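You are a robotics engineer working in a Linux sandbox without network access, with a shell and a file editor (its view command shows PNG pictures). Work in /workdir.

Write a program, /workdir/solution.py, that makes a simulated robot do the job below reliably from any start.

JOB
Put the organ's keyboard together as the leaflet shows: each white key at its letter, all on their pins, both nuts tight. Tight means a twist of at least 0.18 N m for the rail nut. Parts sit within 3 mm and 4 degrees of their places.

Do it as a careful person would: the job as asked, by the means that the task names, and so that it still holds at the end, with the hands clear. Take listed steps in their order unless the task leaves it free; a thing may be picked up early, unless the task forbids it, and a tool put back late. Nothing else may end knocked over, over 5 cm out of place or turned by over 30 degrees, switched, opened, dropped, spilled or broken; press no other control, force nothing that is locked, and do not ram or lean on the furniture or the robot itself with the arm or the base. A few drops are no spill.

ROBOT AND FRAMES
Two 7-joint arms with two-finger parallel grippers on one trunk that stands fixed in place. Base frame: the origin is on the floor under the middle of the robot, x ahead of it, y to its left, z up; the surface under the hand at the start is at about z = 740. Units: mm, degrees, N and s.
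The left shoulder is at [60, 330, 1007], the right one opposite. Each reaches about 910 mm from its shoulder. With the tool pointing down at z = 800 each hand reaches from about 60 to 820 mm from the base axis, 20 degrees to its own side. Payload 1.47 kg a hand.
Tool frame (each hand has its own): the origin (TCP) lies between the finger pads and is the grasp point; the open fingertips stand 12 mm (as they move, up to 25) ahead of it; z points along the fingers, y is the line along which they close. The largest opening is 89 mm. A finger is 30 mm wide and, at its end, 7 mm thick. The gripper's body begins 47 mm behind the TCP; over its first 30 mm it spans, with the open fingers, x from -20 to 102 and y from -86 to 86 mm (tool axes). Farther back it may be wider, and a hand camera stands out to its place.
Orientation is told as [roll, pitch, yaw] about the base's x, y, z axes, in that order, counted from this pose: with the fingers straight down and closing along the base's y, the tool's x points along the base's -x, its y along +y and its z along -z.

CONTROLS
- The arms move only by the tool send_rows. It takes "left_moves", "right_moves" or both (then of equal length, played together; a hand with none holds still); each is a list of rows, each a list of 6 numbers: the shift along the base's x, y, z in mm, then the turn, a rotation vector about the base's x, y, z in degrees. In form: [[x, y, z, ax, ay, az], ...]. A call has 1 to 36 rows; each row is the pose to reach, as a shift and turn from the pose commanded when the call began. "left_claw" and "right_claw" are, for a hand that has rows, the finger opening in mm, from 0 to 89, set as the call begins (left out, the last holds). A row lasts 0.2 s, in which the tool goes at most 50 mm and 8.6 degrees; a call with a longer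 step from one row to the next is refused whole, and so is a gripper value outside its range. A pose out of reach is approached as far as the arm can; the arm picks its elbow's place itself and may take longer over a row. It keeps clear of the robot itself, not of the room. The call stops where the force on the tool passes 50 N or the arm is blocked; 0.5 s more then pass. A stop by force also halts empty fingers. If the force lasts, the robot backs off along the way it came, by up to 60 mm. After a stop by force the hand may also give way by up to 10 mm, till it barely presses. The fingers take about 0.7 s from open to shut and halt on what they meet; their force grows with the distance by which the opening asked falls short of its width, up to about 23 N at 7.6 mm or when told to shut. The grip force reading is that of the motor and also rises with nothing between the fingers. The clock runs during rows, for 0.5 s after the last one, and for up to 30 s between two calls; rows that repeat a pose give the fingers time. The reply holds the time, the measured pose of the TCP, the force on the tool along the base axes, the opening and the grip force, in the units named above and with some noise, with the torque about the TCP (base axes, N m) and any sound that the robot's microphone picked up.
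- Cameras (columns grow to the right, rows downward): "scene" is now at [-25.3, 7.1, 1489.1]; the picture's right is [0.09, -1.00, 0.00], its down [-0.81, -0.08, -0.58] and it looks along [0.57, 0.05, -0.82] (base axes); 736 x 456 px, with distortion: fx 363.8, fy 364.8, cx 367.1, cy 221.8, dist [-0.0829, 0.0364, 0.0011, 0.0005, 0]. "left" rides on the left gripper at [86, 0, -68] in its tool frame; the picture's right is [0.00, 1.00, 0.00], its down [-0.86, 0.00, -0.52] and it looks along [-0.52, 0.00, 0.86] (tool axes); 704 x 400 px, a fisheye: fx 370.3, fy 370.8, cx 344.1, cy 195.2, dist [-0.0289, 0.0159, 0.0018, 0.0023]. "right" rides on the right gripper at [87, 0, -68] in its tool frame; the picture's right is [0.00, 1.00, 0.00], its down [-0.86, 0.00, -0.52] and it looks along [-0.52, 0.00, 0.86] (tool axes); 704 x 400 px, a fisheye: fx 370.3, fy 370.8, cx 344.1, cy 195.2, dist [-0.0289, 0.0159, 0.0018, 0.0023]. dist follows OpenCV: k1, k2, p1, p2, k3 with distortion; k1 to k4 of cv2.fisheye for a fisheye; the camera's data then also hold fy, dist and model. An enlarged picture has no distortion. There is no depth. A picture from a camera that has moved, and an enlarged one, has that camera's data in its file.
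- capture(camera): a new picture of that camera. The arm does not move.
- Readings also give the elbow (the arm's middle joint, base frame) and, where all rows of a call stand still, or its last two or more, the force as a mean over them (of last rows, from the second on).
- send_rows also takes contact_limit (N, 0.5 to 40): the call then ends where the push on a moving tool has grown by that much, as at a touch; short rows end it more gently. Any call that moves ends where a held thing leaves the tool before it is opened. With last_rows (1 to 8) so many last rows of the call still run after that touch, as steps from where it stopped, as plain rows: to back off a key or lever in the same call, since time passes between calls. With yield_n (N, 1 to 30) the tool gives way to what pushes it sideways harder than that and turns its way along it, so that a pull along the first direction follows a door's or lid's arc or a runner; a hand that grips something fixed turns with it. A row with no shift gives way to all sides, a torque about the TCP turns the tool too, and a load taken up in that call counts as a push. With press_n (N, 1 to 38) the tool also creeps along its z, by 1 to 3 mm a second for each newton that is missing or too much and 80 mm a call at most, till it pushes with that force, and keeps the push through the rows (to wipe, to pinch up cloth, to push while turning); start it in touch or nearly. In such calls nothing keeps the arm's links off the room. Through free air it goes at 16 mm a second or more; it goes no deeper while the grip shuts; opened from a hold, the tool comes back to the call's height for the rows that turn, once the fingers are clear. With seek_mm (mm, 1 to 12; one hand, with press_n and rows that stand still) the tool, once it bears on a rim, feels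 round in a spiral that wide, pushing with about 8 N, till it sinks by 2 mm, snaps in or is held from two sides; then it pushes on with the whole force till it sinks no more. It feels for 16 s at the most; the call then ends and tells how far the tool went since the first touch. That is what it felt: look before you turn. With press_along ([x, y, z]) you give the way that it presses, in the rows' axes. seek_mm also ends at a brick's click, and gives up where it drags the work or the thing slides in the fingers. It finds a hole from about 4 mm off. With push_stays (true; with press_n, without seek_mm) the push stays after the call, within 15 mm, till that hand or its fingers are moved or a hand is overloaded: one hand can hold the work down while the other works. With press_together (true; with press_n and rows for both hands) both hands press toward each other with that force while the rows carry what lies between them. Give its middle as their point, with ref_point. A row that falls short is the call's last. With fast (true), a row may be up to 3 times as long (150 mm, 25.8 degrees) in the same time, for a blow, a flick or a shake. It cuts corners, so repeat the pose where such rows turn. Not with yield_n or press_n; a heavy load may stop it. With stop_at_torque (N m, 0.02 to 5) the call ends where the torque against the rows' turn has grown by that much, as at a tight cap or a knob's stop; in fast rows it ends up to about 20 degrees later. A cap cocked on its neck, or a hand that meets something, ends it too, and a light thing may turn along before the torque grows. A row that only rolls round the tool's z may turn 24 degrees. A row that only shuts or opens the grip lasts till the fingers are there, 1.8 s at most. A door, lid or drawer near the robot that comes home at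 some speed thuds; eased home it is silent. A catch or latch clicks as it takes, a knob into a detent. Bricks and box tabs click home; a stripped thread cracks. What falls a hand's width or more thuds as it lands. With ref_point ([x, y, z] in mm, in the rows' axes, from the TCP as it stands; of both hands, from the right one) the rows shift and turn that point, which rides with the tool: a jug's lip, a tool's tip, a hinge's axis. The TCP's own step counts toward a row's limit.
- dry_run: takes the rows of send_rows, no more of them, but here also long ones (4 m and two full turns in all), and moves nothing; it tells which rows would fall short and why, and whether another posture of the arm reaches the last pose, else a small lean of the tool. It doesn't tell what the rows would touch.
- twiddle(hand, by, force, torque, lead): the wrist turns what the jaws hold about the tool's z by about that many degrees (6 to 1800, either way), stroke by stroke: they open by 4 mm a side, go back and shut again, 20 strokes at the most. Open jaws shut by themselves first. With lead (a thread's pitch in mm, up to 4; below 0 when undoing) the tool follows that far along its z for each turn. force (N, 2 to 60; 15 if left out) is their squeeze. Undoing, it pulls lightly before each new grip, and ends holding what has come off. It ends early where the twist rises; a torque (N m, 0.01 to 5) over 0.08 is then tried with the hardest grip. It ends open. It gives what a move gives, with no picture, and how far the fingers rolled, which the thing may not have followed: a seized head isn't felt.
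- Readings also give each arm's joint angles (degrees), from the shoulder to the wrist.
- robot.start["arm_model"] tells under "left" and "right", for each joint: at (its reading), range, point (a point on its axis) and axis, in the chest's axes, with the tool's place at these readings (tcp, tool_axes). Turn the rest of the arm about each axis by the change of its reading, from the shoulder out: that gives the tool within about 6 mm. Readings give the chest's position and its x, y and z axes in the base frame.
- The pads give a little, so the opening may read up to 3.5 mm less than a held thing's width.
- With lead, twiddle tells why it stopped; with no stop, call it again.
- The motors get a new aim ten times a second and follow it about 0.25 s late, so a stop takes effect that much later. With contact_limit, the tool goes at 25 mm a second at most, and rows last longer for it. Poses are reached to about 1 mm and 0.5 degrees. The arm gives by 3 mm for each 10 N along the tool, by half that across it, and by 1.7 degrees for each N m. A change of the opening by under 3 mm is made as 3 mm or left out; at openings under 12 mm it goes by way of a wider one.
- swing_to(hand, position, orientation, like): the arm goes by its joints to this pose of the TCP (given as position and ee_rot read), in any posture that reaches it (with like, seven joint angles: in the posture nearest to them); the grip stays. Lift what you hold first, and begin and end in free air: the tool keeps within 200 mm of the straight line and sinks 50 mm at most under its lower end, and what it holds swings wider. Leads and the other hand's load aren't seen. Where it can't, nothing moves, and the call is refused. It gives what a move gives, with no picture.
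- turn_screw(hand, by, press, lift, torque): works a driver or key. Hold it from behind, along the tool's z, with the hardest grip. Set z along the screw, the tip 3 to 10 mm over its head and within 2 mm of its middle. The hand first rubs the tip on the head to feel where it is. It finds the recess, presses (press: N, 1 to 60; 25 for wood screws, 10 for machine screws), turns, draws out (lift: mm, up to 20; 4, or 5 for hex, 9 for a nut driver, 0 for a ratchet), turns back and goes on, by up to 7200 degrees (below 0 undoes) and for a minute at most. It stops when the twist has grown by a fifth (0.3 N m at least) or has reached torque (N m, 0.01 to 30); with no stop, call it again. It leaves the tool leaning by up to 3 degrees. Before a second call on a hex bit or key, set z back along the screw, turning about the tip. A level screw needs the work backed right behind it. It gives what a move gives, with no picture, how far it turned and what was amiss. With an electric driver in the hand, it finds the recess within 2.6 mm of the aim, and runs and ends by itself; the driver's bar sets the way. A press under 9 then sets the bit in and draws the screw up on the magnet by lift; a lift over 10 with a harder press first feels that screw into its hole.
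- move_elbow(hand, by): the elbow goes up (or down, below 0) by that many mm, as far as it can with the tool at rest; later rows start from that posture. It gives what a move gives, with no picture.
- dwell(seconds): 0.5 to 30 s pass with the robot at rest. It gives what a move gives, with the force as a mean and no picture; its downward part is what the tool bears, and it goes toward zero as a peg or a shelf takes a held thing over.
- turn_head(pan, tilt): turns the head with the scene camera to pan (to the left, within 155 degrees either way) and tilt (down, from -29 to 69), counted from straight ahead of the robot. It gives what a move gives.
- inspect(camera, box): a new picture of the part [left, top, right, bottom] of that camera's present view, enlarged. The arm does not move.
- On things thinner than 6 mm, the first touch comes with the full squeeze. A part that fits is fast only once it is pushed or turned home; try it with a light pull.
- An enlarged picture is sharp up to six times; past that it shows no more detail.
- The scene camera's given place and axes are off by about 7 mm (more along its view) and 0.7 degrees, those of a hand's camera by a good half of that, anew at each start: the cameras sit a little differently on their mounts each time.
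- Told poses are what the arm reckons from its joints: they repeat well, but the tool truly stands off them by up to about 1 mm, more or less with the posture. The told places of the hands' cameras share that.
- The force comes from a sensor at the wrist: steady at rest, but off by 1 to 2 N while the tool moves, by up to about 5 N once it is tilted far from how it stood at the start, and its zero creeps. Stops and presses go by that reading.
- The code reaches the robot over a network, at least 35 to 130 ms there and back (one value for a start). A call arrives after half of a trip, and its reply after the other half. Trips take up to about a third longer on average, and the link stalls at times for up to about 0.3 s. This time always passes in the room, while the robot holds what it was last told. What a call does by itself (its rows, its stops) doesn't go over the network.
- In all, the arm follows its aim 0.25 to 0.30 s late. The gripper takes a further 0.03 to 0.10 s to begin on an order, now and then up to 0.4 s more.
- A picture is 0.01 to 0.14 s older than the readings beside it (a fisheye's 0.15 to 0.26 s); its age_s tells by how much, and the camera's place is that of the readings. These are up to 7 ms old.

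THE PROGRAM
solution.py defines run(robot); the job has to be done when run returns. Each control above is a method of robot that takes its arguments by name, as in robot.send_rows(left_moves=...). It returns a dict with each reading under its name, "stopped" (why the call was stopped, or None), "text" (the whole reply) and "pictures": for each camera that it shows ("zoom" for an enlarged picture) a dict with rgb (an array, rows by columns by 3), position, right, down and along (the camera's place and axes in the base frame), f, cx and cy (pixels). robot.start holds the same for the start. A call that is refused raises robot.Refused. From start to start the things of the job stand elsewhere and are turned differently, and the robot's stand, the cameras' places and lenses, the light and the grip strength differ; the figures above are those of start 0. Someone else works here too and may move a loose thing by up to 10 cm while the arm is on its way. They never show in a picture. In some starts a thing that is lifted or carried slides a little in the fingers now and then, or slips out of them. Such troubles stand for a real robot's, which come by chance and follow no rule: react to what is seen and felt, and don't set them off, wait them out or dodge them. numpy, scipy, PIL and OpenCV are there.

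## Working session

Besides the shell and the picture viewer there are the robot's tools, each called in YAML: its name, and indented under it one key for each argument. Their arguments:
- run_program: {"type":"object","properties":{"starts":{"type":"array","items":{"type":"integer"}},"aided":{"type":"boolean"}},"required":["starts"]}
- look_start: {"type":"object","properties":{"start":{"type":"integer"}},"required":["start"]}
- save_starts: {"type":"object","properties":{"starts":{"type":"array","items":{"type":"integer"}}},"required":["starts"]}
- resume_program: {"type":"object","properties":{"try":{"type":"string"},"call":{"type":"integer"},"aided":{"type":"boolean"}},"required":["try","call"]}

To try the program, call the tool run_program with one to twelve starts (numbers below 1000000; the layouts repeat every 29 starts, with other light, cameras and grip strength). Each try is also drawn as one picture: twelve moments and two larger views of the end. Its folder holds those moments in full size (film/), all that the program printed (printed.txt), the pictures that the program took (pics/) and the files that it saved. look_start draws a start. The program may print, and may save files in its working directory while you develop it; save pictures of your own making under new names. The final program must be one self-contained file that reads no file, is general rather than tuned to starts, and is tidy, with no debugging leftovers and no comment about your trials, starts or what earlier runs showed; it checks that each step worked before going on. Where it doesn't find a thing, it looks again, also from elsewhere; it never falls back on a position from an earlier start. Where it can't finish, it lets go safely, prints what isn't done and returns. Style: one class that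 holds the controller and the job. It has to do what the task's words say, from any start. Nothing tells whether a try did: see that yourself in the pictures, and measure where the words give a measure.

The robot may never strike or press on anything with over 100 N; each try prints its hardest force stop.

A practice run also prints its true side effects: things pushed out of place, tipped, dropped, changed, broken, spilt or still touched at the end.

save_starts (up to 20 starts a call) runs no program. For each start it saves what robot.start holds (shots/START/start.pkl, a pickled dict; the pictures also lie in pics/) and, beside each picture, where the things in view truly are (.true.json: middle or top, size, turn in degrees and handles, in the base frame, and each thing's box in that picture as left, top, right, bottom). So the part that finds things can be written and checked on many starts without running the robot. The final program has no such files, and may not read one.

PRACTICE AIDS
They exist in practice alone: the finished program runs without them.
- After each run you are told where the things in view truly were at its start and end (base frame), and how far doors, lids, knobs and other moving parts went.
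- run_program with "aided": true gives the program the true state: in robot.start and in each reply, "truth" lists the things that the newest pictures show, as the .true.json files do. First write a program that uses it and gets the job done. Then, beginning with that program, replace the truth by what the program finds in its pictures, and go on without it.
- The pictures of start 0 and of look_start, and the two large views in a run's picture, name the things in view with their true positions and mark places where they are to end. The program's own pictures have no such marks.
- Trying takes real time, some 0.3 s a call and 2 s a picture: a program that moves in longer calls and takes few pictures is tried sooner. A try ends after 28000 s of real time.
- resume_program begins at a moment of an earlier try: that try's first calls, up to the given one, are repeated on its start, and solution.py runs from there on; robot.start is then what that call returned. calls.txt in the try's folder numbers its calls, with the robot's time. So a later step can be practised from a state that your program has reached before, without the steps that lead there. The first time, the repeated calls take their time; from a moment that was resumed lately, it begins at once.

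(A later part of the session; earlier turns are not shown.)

```bash
cd /workdir && wc -l src/* && cat runs/016_start0/log.txt && ls runs/016_start0
```

```text
   88 src/a_geometry.py
  206 src/b_models.py
  156 src/c_vision.py
  172 src/d_finding.py
   63 src/e_plan.py
  556 src/f_job.py
 1241 total
    swing_to 2 [-28, -42, 11, 104, 8, 117, -16] -> [0, -40, 0, 104, 0, 116, 0] [ 0.5 -0.6 -0.6]
   fit 0013 bed:0.86/511
    move_elbow 14 [19, 51, 22, 57, -18, 75, 141] -> [29, 49, 2, 57, -2, 74, 134] [ 0.9  2.1 -0.3]
   fit 0016 bed:0.76/502
   fit 0018 bed:0.81/581
    move_elbow 19 [20, 53, 29, 54, -23, 77, -35] -> [24, 51, 20, 55, -16, 76, -38] [0.1 0.  0.2]
   fit 0021 bed:0.77/599
[21 t=35 real=33] calibrate: left bed [740.63 -50.34 740.    -0.28] mount [-1.66  1.25  2.74] [-0.16  0.41  0.52]
    move_elbow 24 [7, 24, 43, 95, -17, 67, -113] -> [18, 21, 29, 95, -11, 66, -117] [ 0.4 -0.9  0. ]
   fit 0027 bed:0.76/605
   fit 0029 bed:0.78/505
   fit 0031 bed:0.77/575
   fit 0033 bed:0.82/493
[33 t=64 real=58] calibrate: right bed [740.12 -51.01 740.01   0.14] mount [-0.68 -1.22 11.61] [-0.16 -0.07 -0.01]
    move_elbow 36 [67, 9, -38, 111, 6, 62, 135] -> [66, 10, -38, 111, 6, 62, 135] [ 0.5 -0.1 -0.1]
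    swing_to 38 [76, -53, -23, 102, -23, 127, 47] -> [0, -40, 0, 105, 0, 116, 0] [-0.3  0.4 -0.8]
[38 t=75 real=89] take_stock: G[669, 375]0.93 D[528, 284]0.92 F[607, -540]0.91 A[582, -426]0.90 B[595, 224]0.89 wide C[595, -229]0.89 C[571, -333]0.88 E[551, 133]0.86 rail[507, 439]0.94 strip[380, -37]0.73 black[627, -282]0.83 black[813, -255]0.81 black[615, -386]0.81 black[633, 181]0.81 black[611, 331]0.79 nut[829, -399]0.85 nut[732, -398]0.85 clutter 120
--- key C (call 38)
   fit 0040 C:0.90/129 D:0.62 E:0.62 F:0.63 G:0.41 A:0.29 B:0.30 wide C:0.59
   fit 0045 C:0.87/79
[45 t=110 real=116] pick_up: C right hold -80 pitch 0 skew 0 twist 9 direct True width 13.2 slid [-0.4   0.7   0.01 -0.05  0.02 -0.14] [-1, 19, 1, 119, 0, 42, 9]
   fit 0047 C:0.84/85 bed:0.60/302
[47 t=116 real=125] bed_in: [-0.11 -0.46  0.06  0.04 -0.05  0.17]
[50 t=119 real=129] settle: [-0.36 -0.44 -0.15 -0.36  0.06 -0.71] [27, 59, 9, 52, -8, 70, 34]
[51 t=122 real=133] lower: left 1.9 F [0.7, 0.1, 2.3] stop False
   fit 0055 bed:0.67/452
[55 t=126 real=138] bed_in: [-0.01 -0.17  0.2   0.   -0.06  0.18]
   fit 0055 C:0.88 C:0.88/127
[55 t=126 real=139] find_on_seat: C [-0.26 -0.31 -0.38 -0.26  0.21  0.37]
--- key D (call 55)
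   fit 0060 D:0.89/138 E:0.67 F:0.36 G:0.48 A:0.46 B:0.39 wide C:0.48
    move_elbow 61 [-24, 11, 30, 127, -8, 44, 20] -> [-24, 11, 30, 127, -8, 44, 20] [ 0.3 -0.1  0.3]
   fit 0066 D:0.87/81
[66 t=147 real=159] pick_up: D left hold -80 pitch 0 skew 0 twist -14 direct True width 13.2 slid [ 0.11  0.48 -0.91 -0.06  0.06  0.38] [-24, 15, 30, 128, -12, 40, 22]
    move_elbow 67 [-24, 15, 30, 128, -12, 40, 22] -> [-24, 15, 30, 128, -12, 40, 22] [-0.1 -0.1 -0.2]
   fit 0069 D:0.86/83 bed:0.63/305
[69 t=153 real=167] bed_in: [ 0.55  0.26  0.24 -0.01 -0.04 -0.19]
[70 t=154 real=169] settle: [-0.06  0.42  0.86 -0.06 -0.39  0.37] [12, 55, 28, 63, -24, 68, 40]
[71 t=157 real=172] lower: left 7.3 F [0.0, 0.4, -0.1] stop True
   fit 0075 bed:0.65/385
[75 t=161 real=176] bed_in: [ 0.02  0.17  0.23  0.03 -0.08 -0.23]
   fit 0075 D:0.89 D:0.89/137
[75 t=161 real=177] find_on_seat: D [-0.2  -0.26 -0.64 -0.2   0.35  0.32]
--- key E (call 75)
    move_elbow 78 [6, 22, 34, 101, -14, 61, 46] -> [22, 19, 15, 102, -6, 60, 40] [ 0.4  0.  -0.1]
   fit 0082 E:0.88/122 F:0.32 G:0.28 A:0.35 B:0.58 wide C:0.62
   fit 0087 E:0.52 E:0.81/79
[87 t=187 real=199] pick_up: E right hold -80 pitch 0 skew 0 twist -146 direct True width 13.2 slid [-0.25 -1.56  0.79 -0.03 -0.44 -0.19] [44, 51, -1, 66, 1, 63, -146]
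   fit 0090 E:0.30 E:0.56/84 bed:0.65/288
[90 t=197 real=213] bed_in: [-0.12 -0.43  0.29  0.   -0.14  0.13]
[95 t=203 real=220] settle: [ 1.23 -0.14  1.55  1.24  0.34 -0.09] [43, 56, -29, 61, 27, 72, 16]
   fit 0096 E:0.29 E:0.68/106 bed:0.71/260
[96 t=203 real=222] bed_in: [-0.47 -0.46  0.4   0.04 -0.24  0.1 ]
Traceback (most recent call last):
  File "solution.py", line 1234, in run
    if self.fill(seat):
       ~~~~~~~~~^^^^^^
  File "solution.py", line 1307, in _fill
    return _old_fill(self, seat)
  File "solution.py", line 1177, in fill
    self.put_on(seat, plan.seat_pose)
    ~~~~~~~~~~~^^^^^^^^^^^^^^^^^^^^^^
  File "solution.py", line 1143, in put_on
    raise Trouble(f'the {name} part has slid too far in the fingers')
RuntimeError: the E part has slid too far in the fingers

calls.txt
film
film.png
fit_0013.jpg
fit_0016.jpg
fit_0018.jpg
fit_0021.jpg
fit_0027.jpg
fit_0029.jpg
fit_0031.jpg
fit_0033.jpg
fit_0040.jpg
fit_0045.jpg
fit_0047.jpg
fit_0055.jpg
fit_0060.jpg
fit_0066.jpg
fit_0069.jpg
fit_0075.jpg
fit_0082.jpg
fit_0087.jpg
fit_0090.jpg
fit_0096.jpg
log.txt
pics
printed.txt
solution.py
state_0038.pkl
state_0055.pkl
state_0075.pkl
view_0013.pkl
view_0016.pkl
view_0018.pkl
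view_0021.pkl
view_0027.pkl
view_0029.pkl
view_0031.pkl
view_0033.pkl
view_0040.pkl
view_0045.pkl
view_0047.pkl
view_0055.pkl
view_0060.pkl
view_0066.pkl
view_0069.pkl
view_0075.pkl
view_0082.pkl
view_0087.pkl
view_0090.pkl
view_0096.pkl
```

```bash
cd /workdir && cat src/a_geometry.py src/b_models.py
```

```text
"""Assembles the organ's keyboard: white keys, black keys, front strip, rail and two nuts.

The head camera finds the parts, the hand cameras measure them by fitting edge models to the
pictures, and every part is checked on its seat before the next one is fetched.
Poses are 4 x 4 matrices; units are mm, degrees, N and N m.
"""
import functools
import itertools
from types import SimpleNamespace as Record

import cv2
import numpy as np
from scipy import ndimage, optimize
from scipy.spatial import ConvexHull
from scipy.spatial.transform import Rotation

Trouble = RuntimeError


# ---------------------------------------------------------------- geometry

def frame(shift=(0, 0, 0), turn=(0, 0, 0)):
    pose = np.eye(4)
    pose[:3, :3] = Rotation.from_rotvec(turn, degrees=True).as_matrix()
    pose[:3, 3] = shift
    return pose


def flat(x=0.0, y=0.0, z=0.0, yaw=0.0):
    return frame((x, y, z), (0, 0, yaw))


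def from_axes(position, x_axis, y_axis, z_axis):
    u, _, vt = np.linalg.svd(np.array([x_axis, y_axis, z_axis], float).T)
    pose = frame(position)
    pose[:3, :3] = u @ vt
    return pose


def inverse(pose):
    return np.linalg.inv(pose)


def carry(pose, points):
    return np.asarray(points, float) @ pose[:3, :3].T + pose[:3, 3]


def shifted(pose, shift):
    return frame(shift) @ pose


def raised(pose, height):
    return shifted(pose, (0, 0, height))


def turn_of(pose):
    return Rotation.from_matrix(pose[:3, :3]).as_rotvec(degrees=True)


def yaw_of(pose):
    return np.degrees(np.arctan2(pose[1, 0], pose[0, 0]))


def step_between(start, end):
    """Shift and rotation vector from start to end, in the base's axes."""
    return np.r_[end[:3, 3] - start[:3, 3], turn_of(end @ inverse(start))]


def apart(first, second):
    step = step_between(first, second)
    return np.linalg.norm(step[:3]), np.linalg.norm(step[3:])


def nudged(pose, change, pivot):
    """The pose after a small shift and a turn about pivot, all in its own axes."""
    return pose @ frame(pivot + change[:3], change[3:]) @ frame(-pivot)


def unit(vector):
    return vector / np.linalg.norm(vector, axis=-1, keepdims=True)


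def span(low, high, step):
    return np.linspace(low, high, int(np.ceil((high - low) / step)) + 1)


def around(reach, step):
    return span(-reach, reach, step)


# ---------------------------------------------------------------- models

def ring(outline, z):
    return np.c_[np.array(outline, float), np.full(len(outline), z)]


def rectangle(x0, x1, y0, y1):
    return [(x0, y0), (x1, y0), (x1, y1), (x0, y1)]


def polygon(x, y, radius, sides=12):
    angles = (np.arange(sides) + 0.5) * 2 * np.pi / sides
    return np.c_[x + radius * np.cos(angles), y + radius * np.sin(angles)]


def loop(points):
    return list(zip(points, np.roll(points, -1, axis=0)))


def prism(outline, z0, z1):
    low, high = ring(outline, z0), ring(outline, z1)
    return loop(low) + loop(high) + list(zip(low, high))


def block(x0, x1, y0, y1, z0, z1):
    return np.r_[ring(rectangle(x0, x1, y0, y1), z0), ring(rectangle(x0, x1, y0, y1), z1)]


def make_shape(edges, solids, spacing=4.0):
    """Edge points to fit, convex solids that hide things, and boxes and points that collide."""
    points, directions = [np.zeros((0, 3))], [np.zeros((0, 3))]
    for start, end in edges:
        length = np.linalg.norm(end - start)
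        if length > 1:
            count = max(1, round(1.6 * np.sqrt(length)))
            points.append(np.linspace(start, end, count + 2)[1:-1])
            directions.append(np.tile((end - start) / length, (count, 1)))
    low = np.array([solid.min(0) for solid in solids])
    high = np.array([solid.max(0) for solid in solids])
    cloud = [ring(list(itertools.product(span(a[0], b[0], spacing), span(a[1], b[1], spacing))), b[2])
             for a, b in zip(low, high)]
    return Record(points=np.concatenate(points), directions=np.concatenate(directions),
                  solids=solids, planes=[ConvexHull(solid).equations for solid in solids],
                  centres=(low + high) / 2, halves=(high - low) / 2, corners=np.concatenate(solids),
                  middle=(low.min(0) + high.max(0)) / 2, size=high.max(0) - low.min(0),
                  cloud=np.concatenate(cloud))


def white_key(head_middle, tail):
    """Origin under the rear hole, x from head to tail; tail is half the tail's width."""
    right, left = head_middle - 11.25, head_middle + 11.25
    outline = np.array([(-161, right), (-111.7, right), (-111.7, -tail), (10, -tail),
                        (10, tail), (-111.7, tail), (-111.7, left), (-161, left)])
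    wood = ring([(-26.5, -tail), (10, -tail), (10, tail), (-26.5, tail)], 17.7)
    edges = (loop(ring(np.minimum(outline, (-26.5, 99)), 18.4)) + loop(ring(outline, 0))
             + list(zip(ring(outline, 0), ring(outline, 17.7))) + list(zip(wood, wood[1:]))
             + loop(ring(rectangle(-2.4, 2.4, -2, 2), 17.7)))
    return make_shape(edges, [block(-161, -111.7, right, left, 0, 18.4),
                              block(-161, -26.5, -tail, tail, 0, 18.4),
                              block(-30, 10, -tail, tail, 0, 17.7)])


def black_key():
    foot, top = ring(rectangle(-110.2, -27.8, -5.3, 5.3), 17.8), ring(rectangle(-106, -28, -4.95, 4.95), 28.9)
    edges = (prism(rectangle(-110, 9.8, -5.87, 5.87), 0, 17.8) + loop(top) + list(zip(foot, top))
             + loop(ring(rectangle(-2.5, 2.5, -2.2, 2.2), 17.8)))
    return make_shape(edges, [block(-110, 9.8, -5.87, 5.87, 0, 17.8), np.r_[foot, top]])


def rail():
    edges = prism(rectangle(-126, 126, -8.8, 8.8), 0, 11.7)
    for x in (-112.3, 112.3):
        edges += loop(ring(polygon(x, 0, 4.1), 11.7))
    return make_shape(edges, [block(-126, 126, -8.8, 8.8, 0, 11.7)])


def strip():
    return make_shape(prism(rectangle(-110, 110, -5, 5), 0, 22), [block(-110, 110, -5, 5, 0, 22)])


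def nut():
    outline = polygon(0, 0, 12.7)
    edges = loop(ring(outline, 0)) + loop(ring(outline, 16)) + loop(ring(polygon(0, 0, 3.1), 16))
    return make_shape(edges, [np.r_[ring(outline, 0), ring(outline, 16)]])


def bed():
    """Origin at table level under the middle of the rear pins, x away from the player."""
    edges = prism(rectangle(-183.6, 29.4, -127.6, 127.6), 0, 12)
    solids = [block(-183.6, 29.4, -127.6, 127.6, 0, 12)]
    for x0, x1 in ((-156, -76), (-14.5, 14)):
        edges += loop(ring(rectangle(x0, x1, -96, 96), FELT))
        solids.append(block(x0, x1, -96, 96, 12, FELT))
    front_post = [(-181.8, 98.5), (-174.6, 98.5), (-174.6, 110.7), (-163.3, 110.7),
                  (-163.3, 98.5), (-156.2, 98.5), (-156.2, 125.8), (-181.8, 125.8)]
    for side in (1, -1):
        edges += prism(np.multiply(front_post, (1, side)), 12, 34.4)
        edges += prism(np.multiply(rectangle(-31.7, 15.7, 98.7, 125.7), (1, side)), 12, POST_TOP)
        solids += [solid * (1, side, 1) for solid in (
            block(-181.8, -174.6, 98.5, 125.8, 12, 34.4), block(-163.3, -156.2, 98.5, 125.8, 12, 34.4),
            block(-181.8, -156.2, 110.7, 125.8, 12, 34.4), block(-31.7, 15.7, 98.7, 125.7, 12, POST_TOP),
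            block(STUD_X - 3, STUD_X + 3, STUD_Y - 3, STUD_Y + 3, POST_TOP, STUD_TOP))]
    shape = make_shape(edges, solids, spacing=6)
    shape.cloud = np.r_[shape.cloud, ring([(0, y) for y in around(87, 4)], PIN_TOP),
                        [(STUD_X, y, z) for y in (-STUD_Y, STUD_Y) for z in span(POST_TOP, STUD_TOP, 5)]]
    return shape


def leaflet():
    """Origin in the middle of its foot; it leans back along x."""
    face = np.array([(0, -210, 0), (0, 210, 0), (148, 210, 258), (148, -210, 258)], float)
    shape = make_shape(loop(face), [np.r_[face, face + (3, 0, 0)]], spacing=500)
    shape.cloud = np.array([(148 * u, y, 258 * u) for u in span(0, 1, 0.035) for y in around(210, 10)])
    return shape


def tips_ahead(opening):
    """How far the fingertips stand ahead of the TCP."""
    return np.sqrt(60 ** 2 - (opening / 2 - 7.5) ** 2) - 34.9


@functools.lru_cache(maxsize=None)
def gripper(opening):
    tip, pad = tips_ahead(opening), opening / 2
    finger = [block(-15, 15, pad, pad + 7.5, tip - 9, tip), block(-15, 15, pad, pad + 13, tip - 25, tip - 9),
              block(-15, 15, pad, pad + 26, tip - 45, tip - 25), block(-20, 20, pad, pad + 45, -77, -20)]
    body = [block(-30, 30, -60, 60, -200, -47), block(65, 108, -22, 22, -105, -47),
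            block(-65, -30, -22, 22, -122, -78), block(-50, 50, -50, 50, -300, -120)]
    shape = make_shape([], finger + [solid * (1, -1, 1) for solid in finger] + body, spacing=500)
    shape.planes = shape.planes[:9]
    return shape


TABLE = 740.0
FELT, PIN_TOP, POST_TOP, RAIL_TOP, THREAD_TOP, STUD_TOP = 21.5, 46.5, 41.6, 53.3, 60.0, 73.5
STUD_X, STUD_Y = -15.9, 111.9
BED, LEAFLET = bed(), leaflet()

# White keys by letter: y of the rear pin and half the tail's width. The shape tells the letter.
WHITE_KEYS = {'C': (86.78, 6.73), 'D': (58.75, 6.73), 'E': (30.72, 6.73), 'F': (16.85, 6.15),
              'G': (-10.04, 6.15), 'A': (-36.95, 6.15), 'B': (-63.85, 6.15), 'wide C': (-82.25, 11.25)}
BLACK_PINS = (72.76, 44.74, 3.4, -23.5, -50.4)

# Each kind of part: its shape, width and top where it is held, and where along it that may be.
KINDS = {name: Record(shape=white_key(82.25 - 23.5 * place - pin, tail), width=2 * tail, top=18.4,
                      holds=(-80, -68, -92, -55, -42, -25, -8))
         for place, (name, (pin, tail)) in enumerate(WHITE_KEYS.items())}
KINDS.update(
    black=Record(shape=black_key(), width=10.5, top=28.9, holds=(-60, -72, -46, -88)),
    strip=Record(shape=strip(), width=10, top=22, holds=(0, 25, -25, 50, -50, 75, -75, 95, -95)),
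    rail=Record(shape=rail(), width=17.6, top=11.7, holds=(0, 25, -25, 50, -50, 75, -75, 105, -105)),
    nut=Record(shape=nut(), width=24.6, top=16, holds=(0,)))


# ---------------------------------------------------------------- the arms

SHOULDERS = {'left': np.array([60, 330, 1007.0]), 'right': np.array([60, -330, 1007.0])}
DOWN = np.diag([-1.0, 1.0, -1.0, 1.0])
HAND_CAMERA = from_axes((86, 0, -68), (0, 1, 0), (-0.8565, 0, -0.516), (-0.516, 0, 0.8565))
MOST_STRETCH, MOST_TWIST = 641, 160


def arm_plane(hand, position, pointing):
    """The outward direction across the tool, and how far the arm is stretched."""
    wrist = position - 247 * pointing - SHOULDERS[hand]
    along = wrist @ pointing
    across = wrist - along * pointing
    return unit(across), np.hypot(along, np.linalg.norm(across) - 76)


def twist_of(hand, tool):
    """The last joint's share of a tool pose: 0 with the camera outward."""
    outward, _ = arm_plane(hand, tool[:3, 3], tool[:3, 2])
    return np.degrees(np.arctan2(np.cross(outward, tool[:3, 0]) @ tool[:3, 2], outward @ tool[:3, 0]))


def stretch_of(hand, tool):
    return arm_plane(hand, tool[:3, 3], tool[:3, 2])[1]


def reaches(hand, tool):
    return stretch_of(hand, tool) < MOST_STRETCH and abs(twist_of(hand, tool)) < MOST_TWIST


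def tool_pose(hand, position, pointing, twist):
    outward, _ = arm_plane(hand, position, pointing)
    x_axis = Rotation.from_rotvec(pointing * twist, degrees=True).apply(outward)
    return from_axes(position, x_axis, np.cross(pointing, x_axis), pointing)


def glide(hand, start, end, stride=40.0, first_twist=None):
    """Poses along a straight way, turning the wrist through the middle of its range."""
    twists = twist_of(hand, start) if first_twist is None else first_twist, twist_of(hand, end)
    count = max(1, int(np.ceil(apart(start, end)[0] / stride)))
    while True:
        poses = [start]
        for u in np.arange(1, count) / count:
            blend = start * (1 - u) + end * u
            poses.append(tool_pose(hand, blend[:3, 3], unit(blend[:3, 2]), np.interp(u, (0, 1), twists)))
        poses.append(end)
        widest = max(apart(a, b)[1] for a, b in zip(poses, poses[1:]))
        if widest < 8:
            return poses[1:]
        count = max(count + 1, int(count * widest / 8))
```

```bash
cd /workdir && cat src/f_job.py
```

```text
# ---------------------------------------------------------------- the controller and the job

class KeyboardAssembler:
    TIGHT = 0.3

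    def __init__(self, robot):
        self.robot = robot
        self.reading = robot.start
        self.lenses = robot.start['pictures']
        self.aim = {hand: self.tool(hand) for hand in SHOULDERS}
        self.opening = {hand: 89 for hand in SHOULDERS}
        self.mount = {camera: np.eye(4) for camera in ('scene', *SHOULDERS)}
        self.table = self.bed = self.leaflet = self.held = None
        self.clutter = np.zeros((0, 3))
        self.loose, self.fitted = [], []
        self.open_seats = seats_in_order()

    # ---- moving

    def tool(self, hand):
        turn = Rotation.from_euler('xyz', self.reading[f'{hand}_ee_rot'], degrees=True)
        return frame(self.reading[f'{hand}_position'], turn.as_rotvec(degrees=True)) @ DOWN

    def joints(self, hand):
        return self.reading[f'{hand}_joint angles']

    def width(self, hand):
        return self.reading[f'{hand}_gripper_width']

    def send(self, hand, poses, opening=None, **options):
        """Plays poses as rows; returns why the robot stopped, or None."""
        if opening is not None:
            self.opening[hand] = opening
            options[f'{hand}_claw'] = float(opening)
        for first in range(0, len(poses), 36):
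            batch = poses[first:first + 36]
            rows = [step_between(self.aim[hand], pose).tolist() for pose in batch]
            self.reading = self.robot.send_rows(**{f'{hand}_moves': rows}, **options)
            options.pop(f'{hand}_claw', None)
            distance, angle = apart(self.tool(hand), batch[-1])
            astray = self.reading['stopped'] or distance > 3 or angle > 1.5
            self.aim[hand] = self.tool(hand) if astray else batch[-1]
            if self.reading['stopped']:
                break
        return self.reading['stopped']

    def move(self, hand, poses, opening=None):
        """A move through free air, which has to arrive."""
        stopped = self.send(hand, poses + poses[-1:], opening)
        self.check_held()
        distance, angle = apart(self.tool(hand), poses[-1])
        if stopped or distance > 5 or angle > 3:
            raise Trouble(f'the {hand} hand did not arrive: {stopped or "it fell short"}')

    def straight(self, hand, target, opening=None, stride=40):
        self.move(hand, glide(hand, self.aim[hand], target, stride), opening)

    def lower(self, hand, target, limit):
        """Goes down to a pose until something pushes back; returns the height left over."""
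        self.send(hand, glide(hand, self.aim[hand], target, 2.5) + [target], contact_limit=limit)
        return self.tool(hand)[2, 3] - target[2, 3]

    def set_fingers(self, hand, opening):
        self.send(hand, [self.aim[hand]], opening)
        return self.width(hand)

    def travel(self, hand, target, opening=None):
        """Goes to a pose by a way that keeps the hand and its load clear of everything known."""
        for other in SHOULDERS:
            if other != hand:
                self.park(other)
        self.raise_elbow(hand)
        if abs(self.joints(hand)[2]) > 60:
            self.park(hand)
        start, room = self.aim[hand], self.room()
        fingers = gripper(round(max(opening or 0, self.width(hand))))

        def clearance(tool):
            free = gap(fingers, tool, room)
            if self.held:
                free = min(free, gap(KINDS[self.held.name].shape, tool @ inverse(self.held.grip), room))
            return min(free, 647 - stretch_of(hand, tool))

        wanted, best = min(8, clearance(start), clearance(target)) - 0.5, None
        for level, pull in itertools.product((0, 105, 130, 170, 240, 320), (0, 70, 160, 260)):
            ends = [raised(pose, max(0, TABLE + level - pose[2, 3])) for pose in (start, target)]
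            pulled = [shifted(pose, (-np.clip(pose[0, 3] - 330, 0, pull), 0, 0)) for pose in ends]
            stops = [start, ends[0], *pulled, ends[1], target]
            legs = [(a, b) for a, b in zip(stops, stops[1:]) if max(apart(a, b)) > 0.01]
            if any(abs(twist_of(hand, b)) > 168 for _, b in legs):
                continue
            free = wanted
            for pose in itertools.chain.from_iterable(glide(hand, a, b, 14) for a, b in legs):
                free = min(free, clearance(pose))
                if best and free <= best[0]:
                    break
            if best is None or free > best[0]:
                best = free, legs
            if free >= wanted:
                break
        if best is None or best[0] < min(wanted, 0.5):
            raise Trouble(f'the {hand} hand has no free way')
        poses = [pose for a, b in best[1] for pose in glide(hand, a, b, 30 if self.held else 45) + [b]]
        self.move(hand, poses or [target], opening)

    def raise_elbow(self, hand):
        """An elbow that has drifted sideways would wind up the shoulder on the next long move."""
        if abs(self.joints(hand)[2]) > 18:
            self.reading = self.robot.move_elbow(hand=hand, by=150)

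    def park(self, hand):
        """Takes a hand up and out of the head camera's view, and sets its arm in the plainest posture."""
        rest = tool_pose(hand, SHOULDERS[hand] + (200, 0, 230), DOWN[:3, 2], 0)
        if apart(self.aim[hand], rest)[0] < 10:
            return
        if self.aim[hand][2, 3] < TABLE + 200:
            self.send(hand, glide(hand, self.aim[hand], raised(self.aim[hand], max(0, TABLE + 115 - self.aim[hand][2, 3]))))
            back = shifted(self.aim[hand], (-np.clip(self.aim[hand][0, 3] - 450, 0, 150), 0, 60))
            self.send(hand, glide(hand, self.aim[hand], back))
            self.raise_elbow(hand)
        twist = twist_of(hand, self.aim[hand])
        twist += 360 * round((self.joints(hand)[6] * (-1 if hand == 'left' else 1) - twist) / 360)
        self.send(hand, glide(hand, self.aim[hand], rest, 45, twist), None if self.held else 30)
        if abs(self.joints(hand)[2]) > 10 or apart(self.tool(hand), rest)[0] > 5:
            turn = Rotation.from_matrix((rest @ DOWN)[:3, :3]).as_euler('xyz', degrees=True)
            self.reading = self.robot.swing_to(hand=hand, position=rest[:3, 3].tolist(), orientation=turn.tolist(),
                                               like=[0, -40, 0, 105, 0, 115, 0])
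            self.aim[hand] = self.tool(hand)

    def settle(self, hand, place):
        """Brings the held part to a place as exactly as the joints' friction lets it."""
        target = place @ self.held.grip
        aim = target
        for _ in range(5):
            self.straight(hand, aim)
            error = misplaced(self.held.name, self.tool(hand) @ inverse(self.held.grip), place)
            if abs(error[:, :2]).max() < 0.45 and abs(error[:, 2]).max() < 1.2:
                return
            step = 0.7 * step_between(self.tool(hand), target)
            aim = frame(aim[:3, 3] + step[:3], step[3:]) @ frame(-aim[:3, 3]) @ aim

    # ---- what is known of the room

    def room(self, without=None):
        """Points on everything in the way, each with the margin to keep from it."""
        clouds = [(carry(self.leaflet, LEAFLET.cloud), 10), (self.clutter, 8), (carry(self.bed, BED.cloud), 0.5)]
        clouds += [(carry(part.pose, KINDS[part.name].shape.cloud), 0.5)
                   for part in self.fitted + self.loose if part is not without]
        return Record(points=np.concatenate([np.c_[cloud, np.full(len(cloud), margin)] for cloud, margin in clouds]),
                      walls=(self.table[0] - 20, self.table[1] + 20))

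    def blockers(self, without=None):
        """All that can hide something in a picture."""
        things = [(gripper(round(self.width(hand))), self.tool(hand)) for hand in SHOULDERS]
        things += [(shape, pose) for shape, pose in ((BED, self.bed), (LEAFLET, self.leaflet)) if shape is not without]
        return things + solids_of(part for part in self.fitted + self.loose if part is not without)

    # ---- looking

    def picture(self, camera, box):
        view = make_view(self.robot.inspect(camera=camera, box=[float(side) for side in box])['pictures']['zoom'])
        view.pose = view.pose @ self.mount[camera]
        return view

    def overview(self, pan, tilt):
        """The table from the head camera, stitched from enlarged pictures."""
        for hand in SHOULDERS:
            self.park(hand)
        self.reading = self.robot.turn_head(pan=pan, tilt=tilt)
        boxes = [(0, 0, 736, 456)] + [(x, y, x + 246, y + 152) for y in (75, 210) for x in (10, 245, 480)]
        return stitch([self.picture('scene', box) for box in boxes], 1100)

    def close_up(self, hand, points):
        """A hand camera's picture that holds as much of the points as it can."""
        lens = self.lenses[hand]
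        local = carry(inverse(self.tool(hand) @ HAND_CAMERA), points)
        slopes = (local[:, :2] / np.maximum(local[:, 2:], 10)).clip(-1.2, 1.2)
        middle = ((slopes.min(0) + slopes.max(0)) / 2).clip(-0.5, 0.5)
        half = np.clip(np.ptp(slopes, axis=0).max() * 0.55, 0.4, 0.95)
        rays = middle + [(-half, 0), (half, 0), (0, 0)]
        radius = np.linalg.norm(rays, axis=1, keepdims=True) + 1e-9
        pixels = lens['f'] * np.arctan(radius) * rays / radius + (lens['cx'], lens['cy'])
        row = np.clip((pixels[:, 1].min() + pixels[:, 1].max()) / 2, 8, 392)
        return self.picture(hand, (max(pixels[0, 0], 0), row - 8, min(pixels[1, 0], 704), row + 8))

    def get_bearings(self):
        """Finds table, organ and leaflet, calibrates the three cameras on the organ, and finds the parts."""
        for pan, tilt in ((0, 53), (12, 47), (-12, 47)):
            view = self.overview(pan, tilt)
            try:
                seen = self.bed = find_bed(view)
                self.table, self.leaflet = find_table(view), find_leaflet(view, seen)
                break
            except Trouble as trouble:
                print(f'{trouble}; looking again')
        else:
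            raise Trouble('organ and leaflet were not found')
        self.bed = flat(*seen[:2, 3], TABLE, yaw_of(seen))
        beds = [self.calibrate(hand) for hand in SHOULDERS]
        self.bed = flat(*np.mean(beds, axis=0))
        self.mount['scene'] = inverse(view.pose) @ self.bed @ inverse(seen) @ view.pose
        view.pose = view.pose @ self.mount['scene']
        self.table, self.leaflet = find_table(view), find_leaflet(view, self.bed)
        self.park('right')
        self.take_stock(view)

    def calibrate(self, hand):
        """Finds how a hand's camera sits from views all round the organ; returns the organ's x, y, z and yaw."""
        sightings, guess = [], self.bed
        for twist, height in ((-135, 150), (-45, 150), (45, 150), (135, 150), (90, 190), (0, 190), (-90, 190)):
            if len(sightings) >= 4:
                break
            tool = tool_pose(hand, carry(self.bed, (-85, 0, height)), DOWN[:3, 2], twist) @ frame((30, 0, 0))
            while stretch_of(hand, tool) > 625 or gap(gripper(89), tool, self.room()) < 20:
                tool = tool_pose(hand, tool[:3, 3] + 10 * unit(SHOULDERS[hand] - tool[:3, 3]), DOWN[:3, 2], twist)
            self.travel(hand, tool, 89)
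            view, blockers = self.close_up(hand, carry(guess, BED.corners)), self.blockers(BED)
            pose = search(view, BED, guess, blockers, (around(28, 2), around(28, 2), around(12, 4), STILL, STILL, around(1.5, 1.5)))
            found = fit(view, BED, pose, blockers, (10, 10, 10, 2, 2, 2), (10, 8, 6, 4, 3, 2, 2))
            if found.support > 0.45:
                sightings.append((view.pose, inverse(view.pose) @ found.pose))
        if len(sightings) < 3:
            raise Trouble(f'the {hand} camera does not make out the organ')

        def misfit(x):
            errors = [step_between(camera @ frame(x[:3], x[3:6]) @ seen, flat(*x[6:])) / (0.6, 0.6, 0.6, 0.15, 0.15, 0.15)
                      for camera, seen in sightings]
            return np.concatenate([*errors, x[:6] / (8, 8, 8, 1, 1, 1), [(x[8] - TABLE) / 0.3]])

        x = optimize.least_squares(misfit, np.r_[np.zeros(6), self.bed[:3, 3], yaw_of(self.bed)], loss='soft_l1').x
        self.mount[hand] = frame(x[:3], x[3:6])
        return x[6:]

    def take_stock(self, view):
        self.loose = []
        wanted = [seat.name for seat in self.open_seats]
        self.loose, self.clutter = find_parts(view, wanted, self.blockers(), self.table)

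    def search_for(self, name):
        """Looks over the table afresh, from several head poses if need be, until a part of this kind shows."""
        for pan, tilt in ((0, 53), (20, 50), (-20, 50)):
            self.take_stock(self.overview(pan, tilt))
            if any(part.name == name for part in self.loose):
                return
        raise Trouble(f'no {name} part is in sight')

    def sight(self, hand, part):
        """Measures a loose part with the hand camera above it, and makes sure of its kind."""
        view = self.close_up(hand, carry(part.pose, KINDS[part.name].shape.corners * 1.1))
        names = [seat.name for seat in self.open_seats if seat.name in WHITE_KEYS]
        reach = (9, 9, 15 if part.name == 'nut' else 3)
        found = match(view, names if part.name in names else [part.name], middle_of(part.name, part.pose),
                      self.blockers(part), reach)[0]
        if found.support < 0.5:
            self.loose = [other for other in self.loose if other is not part]
            raise Trouble(f'the {part.name} part is no longer where it was seen')
        for other in self.loose:
            if other.name == found.name != part.name:
                other.name = part.name
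                break
        part.name, part.pose = found.name, found.pose

    def bed_in(self, view, blockers):
        """The organ's pose as this very picture shows it, so that the arm's and the camera's errors cancel."""
        pose = search(view, BED, self.bed, blockers, (around(3, 0.6), around(3, 0.6), around(2, 1), STILL, STILL, STILL))
        return fit(view, BED, pose, blockers, (1.5, 1.5, 1.5, 0.2, 0.2, 0.2), (5, 4, 3, 2, 2), self.bed).pose

    def measure_held(self, hand, view):
        """Finds how the part lies in the fingers; it may have slid along them or tipped between them."""
        shape, tool = KINDS[self.held.name].shape, self.tool(hand)
        blockers, expected = self.blockers()[:2], tool @ inverse(self.held.grip)
        fits = []
        for reach, rise, tip in ((2, 2, 2), (24, 9, 21)):
            offsets = around(reach, 1 + reach / 40), around(0.6, 0.6), around(rise, 1 + rise / 20), STILL, around(tip, 1 + tip / 40), STILL
            pose = search(view, shape, expected, blockers, offsets)
            fits.append(fit(view, shape, pose, blockers, (2, 0.7, 1, 0.5, 1.5, 0.5), (5, 4, 3, 2, 2)))
            if fits[-1].support > 0.62:
                break
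        found = max(fits, key=lambda each: each.support)
< truncated 7 characters > if found.support < 0.4:
            raise Trouble(f'the {self.held.name} part does not lie in the fingers as it should')
        self.held.grip = inverse(found.pose) @ tool

    def check_held(self):
        if self.held and self.width(self.held.hand) < KINDS[self.held.name].width - 4.5:
            name, self.held = self.held.name, None
            raise Trouble(f'the {name} part slipped out of the fingers')

    # ---- planning

    def approach(self, hand, part, grip, room, skew=0):
        """The tool pose and the opening to take a part with a grip, or None if that cannot be done."""
        kind, pivot = KINDS[part.name], flat(grip.hold)
        tool = part.pose @ pivot @ flat(yaw=skew) @ inverse(pivot) @ grip.pose
        if not (reaches(hand, tool) and reaches(hand, raised(tool, LOOK_HEIGHT))):
            return None
        if gap(gripper(LOOK_OPENING), raised(tool, LOOK_HEIGHT), room) < 4:
            return None
        for spare in (9, 5) if skew == 0 else (25, 35, 45, 55):
            opening = round(kind.width + spare)
            if gap(gripper(opening), tool, room) > 1:
                return Record(hand=hand, part=part, grip=grip, tool=tool, opening=opening, skew=skew,
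                              cost=grip.cost + 8 * (spare == 5) + abs(skew) + self.strain(hand, tool))
        return None

    @staticmethod
    def strain(hand, tool):
        return max(0, abs(twist_of(hand, tool)) - 135) / 3 + max(0, stretch_of(hand, tool) - 620) / 4

    def release_height(self, hand, name, grip, place, entry, room):
        """How far above its place a part must be let go for the fingers to stay clear, or None."""
        tool, fingers = place @ grip, gripper(round(KINDS[name].width + 4.5))
        if reaches(hand, tool) and reaches(hand, raised(tool, entry + 20)):
            for height in span(0, 18 if name == 'strip' else 13, 1):
                if gap(fingers, raised(tool, height), room) > 0.6:
                    return height
        return None

    def deliveries(self, seat):
        """For each hand and steady grip, the cheapest way to put a part on a seat with it."""
        room, ways = self.room(), []
        for hand, grip in itertools.product(SHOULDERS, grips_for(seat.name)):
            if abs(grip.pitch) > 25 or grip.cost > 38:
                continue
            options = []
            for pose in seat.poses:
                height = self.release_height(hand, seat.name, grip.pose, self.bed @ pose, seat.entry, room)
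                if height is not None:
                    cost = height + self.strain(hand, self.bed @ pose @ grip.pose)
                    options.append(Record(hand=hand, grip=grip, pose=pose, cost=cost))
            ways += sorted(options, key=lambda way: way.cost)[:1]
        return sorted(ways, key=lambda way: way.cost + way.grip.cost)

    def direct_plan(self, part, ways, room):
        """The cheapest way to take a part such that it can go straight to its seat, or None."""
        best = None
        for way in ways:
            if best and way.cost + way.grip.cost >= best.cost:
                break
            plan = self.approach(way.hand, part, way.grip, room)
            if plan:
                plan.cost, plan.seat_pose = plan.cost + way.cost, way.pose
                best = plan if best is None or plan.cost < best.cost else best
        return best

    def free_places(self, name, near, room):
        """Poses on the bare table in front of the robot, the nearest first."""
        shape = KINDS[name].shape
        spots = sorted(itertools.product(span(340, 620, 40), around(360, 40)),
                       key=lambda spot: np.hypot(*(spot - near[:2, 3])))
        for (x, y), yaw in itertools.product(spots, STILL if name == 'nut' else range(0, 360, 30)):
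            place = flat(x, y, TABLE, yaw) @ frame(-shape.middle * (1, 1, 0))
            footprint = carry(place, shape.cloud)[:, :2]
            near_by = room.points[np.hypot(*(room.points[:, :2] - (x, y)).T) < shape.size[0] / 2 + 40]
            local = carry(inverse(place), near_by[:, :3])
            if footprint[:, 0].min() > self.table[0][0] + 40 and not (
                    abs(local - shape.middle)[:, :2] < shape.size[:2] / 2 + 25).all(1).any():
                yield from (place @ flat(yaw=turn) for turn in (range(0, 360, 30) if name == 'nut' else STILL))

    def resting_place(self, hand, name, grip, ways, room):
        """A free place to put a part down with this grip, from which it can go straight to its seat."""
        for place in self.free_places(name, flat(470, SHOULDERS[hand][1] / 3), room):
            tool = place @ grip
            if (reaches(hand, raised(tool, LOOK_HEIGHT)) and reaches(hand, tool) and self.strain(hand, tool) == 0
                    and gap(gripper(round(KINDS[name].width + 12)), raised(tool, 5), room) > 4):
                plan = self.direct_plan(Record(name=name, pose=place), ways, room)
                if plan and plan.cost < ways[0].cost + ways[0].grip.cost + 12:
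                    return place
        return None

    def fetch_plan(self, part, room):
        """The cheapest way to take a part at all; a skew grip turns it on the table as the fingers close."""
        shape, others, best = KINDS[part.name].shape, self.room(without=part), None
        for grip, skew, hand in itertools.product(grips_for(part.name), (0, 15, -15, 30, -30, 45, -45), SHOULDERS):
            if best and grip.cost + abs(skew) >= best.cost or skew and part.name == 'nut':
                continue
            plan, pivot = self.approach(hand, part, grip, room, skew), flat(grip.hold)
            if plan and (best is None or plan.cost < best.cost) and all(
                    gap(shape, raised(part.pose @ pivot @ flat(yaw=turn) @ inverse(pivot), 3), others) > 2
                    for turn in np.linspace(0, skew, abs(skew) // 5 + 1)[1:]):
                best, best.seat_pose = plan, None
        return best

    def plan(self, parts, ways):
        room = self.room()
        plans = [plan for part in parts if (plan := self.direct_plan(part, ways, room))]
        plans = plans or [plan for part in parts if (plan := self.fetch_plan(part, room))]
        if not plans:
            raise Trouble(f'no hand can get at the {parts[0].name} part')
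        return min(plans, key=lambda plan: plan.cost)

    # ---- handling one part

    def pick_up(self, seat, ways):
        """Finds a part for a seat, takes it and lifts it clear; returns the plan it followed."""
        if not any(part.name == seat.name for part in self.loose):
            self.search_for(seat.name)
        plan = self.plan([part for part in self.loose if part.name == seat.name], ways)
        part, looked = plan.part, None
        while looked != plan.hand:
            looked = plan.hand
            self.travel(looked, raised(plan.tool, LOOK_HEIGHT), LOOK_OPENING)
            self.sight(looked, part)
            if part.name != seat.name:
                raise Trouble(f'the key taken for {seat.name} is {part.name}')
            same_hand = self.direct_plan(part, [way for way in ways if way.hand == looked], self.room())
            plan = same_hand or self.plan([part], ways)
        hand, kind = plan.hand, KINDS[part.name]
        self.travel(hand, raised(plan.tool, 40), plan.opening)
        self.loose = [other for other in self.loose if other is not part]
        if self.lower(hand, plan.tool, 5) > 2.5:
            raise Trouble(f'a finger landed on something by the {part.name} part')
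        width = self.set_fingers(hand, 0)
        if not -3.5 < width - kind.width < 2.5:
            self.set_fingers(hand, plan.opening)
            raise Trouble(f'the fingers closed to {width} mm, not on the {part.name} part')
        self.held = Record(name=part.name, hand=hand, grip=plan.grip.pose)
        self.straight(hand, raised(self.aim[hand], 42), stride=10)
        self.measure_held(hand, self.close_up(hand, self.held_corners()))
        return plan

    def held_corners(self):
        return carry(self.tool(self.held.hand) @ inverse(self.held.grip), KINDS[self.held.name].shape.corners)

    def let_go(self, hand, rise):
        """Opens the fingers a little and draws them up; returns the part as it was left."""
        part = Record(name=self.held.name, pose=self.tool(hand) @ inverse(self.held.grip))
        self.held = None
        self.set_fingers(hand, self.width(hand) + 4.5)
        self.straight(hand, raised(self.aim[hand], rise), stride=12)
        return part

    def put_down(self, ways):
        """Lays the held part on a free spot of the table."""
        hand, name = self.held.hand, self.held.name
        place = self.resting_place(hand, name, self.held.grip, ways, self.room())
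        if place is None:
            raise Trouble(f'there is no room to put the {name} part down')
        self.travel(hand, raised(place, 42) @ self.held.grip)
        self.lower(hand, raised(place, -2) @ self.held.grip, 2.5)
        part = self.let_go(hand, 45)
        part.pose = flat(*part.pose[:2, 3], TABLE, yaw_of(part.pose))
        self.loose.append(part)

    def put_on(self, seat, pose):
        """Lines the held part up with its seat by eye, lets it down and lets go; returns it as it was left."""
        hand, name = self.held.hand, self.held.name
        self.travel(hand, self.bed @ raised(pose, seat.entry + 4) @ self.held.grip)
        for _ in range(3):
            view = self.close_up(hand, np.r_[self.held_corners(), carry(self.bed, BED.corners)])
            self.measure_held(hand, view)
            in_hand = self.tool(hand) @ inverse(self.held.grip)
            place = self.bed_in(view, self.blockers(BED) + [(KINDS[name].shape, in_hand)]) @ shifted(pose, (0, seat.bias, 0))
            height = self.release_height(hand, name, self.held.grip, self.bed @ pose, seat.entry, self.room())
            if height is None:
                raise Trouble(f'the {name} part has slid too far in the fingers')
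            self.settle(hand, raised(place, seat.entry))
            if abs(misplaced(name, in_hand, raised(place, seat.entry + 4))).max() < 4:
                break
        left_over = self.lower(hand, raised(self.aim[hand], height - seat.entry), 3)
        if left_over + height > seat.entry - 14 + 4 * (name == 'nut'):
            self.straight(hand, raised(self.aim[hand], 14), stride=8)
            raise Trouble(f'the {seat.label} did not slide down')
        return self.let_go(hand, 50)

    def find_on_seat(self, hand, name, pose):
        """Looks at a part that was let go over a seat; returns where it lies in the bed's frame, or None."""
        self.set_fingers(hand, LOOK_OPENING)
        shape = KINDS[name].shape
        view = self.close_up(hand, np.r_[carry(self.bed @ pose, shape.corners), carry(self.bed, BED.corners)])
        bed = self.bed_in(view, self.blockers(BED) + [(shape, self.bed @ pose)])
        blockers = [(solid, bed @ inverse(self.bed) @ place) for solid, place in self.blockers()]
        start = search(view, shape, bed @ pose, blockers, (around(1, 0.5), around(1, 0.5), STILL, STILL, STILL, STILL))
        fits = [fit(view, shape, start, blockers, (1, 1, 1, 1, 0.7, 0.5), (4, 3, 2, 2))]
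        start = search(view, shape, bed @ pose, blockers,
                       (around(3, 1), around(3, 1), span(0, 24, 1.5), STILL, around(10, 1.25), around(1.5, 1.5)))
        fits.append(fit(view, shape, start, blockers, (2, 2, 2, 4, 2, 2), (4, 3, 2, 2)))
        found = fits[1] if fits[1].support > fits[0].support + 0.05 else fits[0]
        return inverse(bed) @ found.pose if found.support > 0.4 else None

    def fill(self, seat):
        """One attempt to get a part onto a seat; True if it sits there."""
        ways = self.deliveries(seat)
        if not ways:
            raise Trouble(f'no hand can reach the seat of the {seat.label}')
        plan = self.pick_up(seat, ways)
        if plan.seat_pose is None:
            self.put_down(ways)
            return False
        self.put_on(seat, plan.seat_pose)
        found = self.find_on_seat(plan.hand, seat.name, plan.seat_pose)
        if found is None:
            raise Trouble(f'the {seat.label} is not on its seat')
        part = Record(name=seat.name, pose=self.bed @ found)
        if np.linalg.norm(misplaced(seat.name, found, plan.seat_pose), axis=1).max() > 2.5:
            self.loose.append(part)
            raise Trouble(f'the {seat.label} does not sit right')
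        self.fitted.append(part)
        if seat.name == 'nut':
            self.tighten(part)
        return True

    # ---- the nuts

    def stroke_plan(self, nut):
        """The hand, grip and sweep for turning a nut in strokes; the tool leans if the stud is far off."""
        room, best = self.room(without=nut), None
        for sweep, grip, hand in itertools.product((120, 90, 60), grips_for('nut'), SHOULDERS):
            cost = grip.cost + (120 - sweep) / 3
            if best and cost >= best.cost or abs(grip.pitch) > 25:
                continue
            tools = [raised(nut.pose, rise) @ flat(yaw=-turn) @ grip.pose for turn in span(0, sweep, 15) for rise in (0, -7)]
            twists = [twist_of(hand, tool) for tool in tools]
            cost += max(self.strain(hand, tool) for tool in tools) + abs(np.mean(twists)) / 50
            if (np.ptp(twists) < 180 and (best is None or cost < best.cost) and reaches(hand, raised(tools[0], 40))
                    and all(reaches(hand, tool) and gap(gripper(34), tool, room) > 0.5 for tool in tools)):
                best = Record(hand=hand, grip=grip.pose, sweep=sweep, cost=cost)
        if best is None:
            raise Trouble('no hand can turn the nut')
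        return best

    def tighten(self, nut):
        plan = self.stroke_plan(nut)
        hand = plan.hand
        self.travel(hand, raised(nut.pose @ plan.grip, 40), 34)
        view = self.close_up(hand, carry(self.bed, BED.corners))
        place = self.bed_in(view, self.blockers(BED)) @ inverse(self.bed) @ nut.pose
        place = flat(*place[:3, 3], yaw_of(place))
        self.lower(hand, place @ plan.grip, 5)
        for _ in range(10 * 360 // plan.sweep):
            self.set_fingers(hand, 0)
            turn = [raised(place, -angle / 360) @ flat(yaw=-angle) @ plan.grip for angle in span(0, plan.sweep, 6)]
            stopped = self.send(hand, turn[1:], stop_at_torque=self.TIGHT)
            self.set_fingers(hand, 34)
            if stopped:
                break
            place = raised(place, -plan.sweep / 360)
            self.move(hand, [place @ flat(yaw=-angle) @ plan.grip for angle in span(0, plan.sweep, 8)[-2::-1]])
        self.straight(hand, raised(self.aim[hand], 45))

    # ---- the job

    def run(self):
        self.get_bearings()
        while self.open_seats:
            seat = self.open_seats[0]
            if self.fill(seat):
                self.open_seats.pop(0)
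        for hand in SHOULDERS:
            self.park(hand)


def run(robot):
    KeyboardAssembler(robot).run()
```

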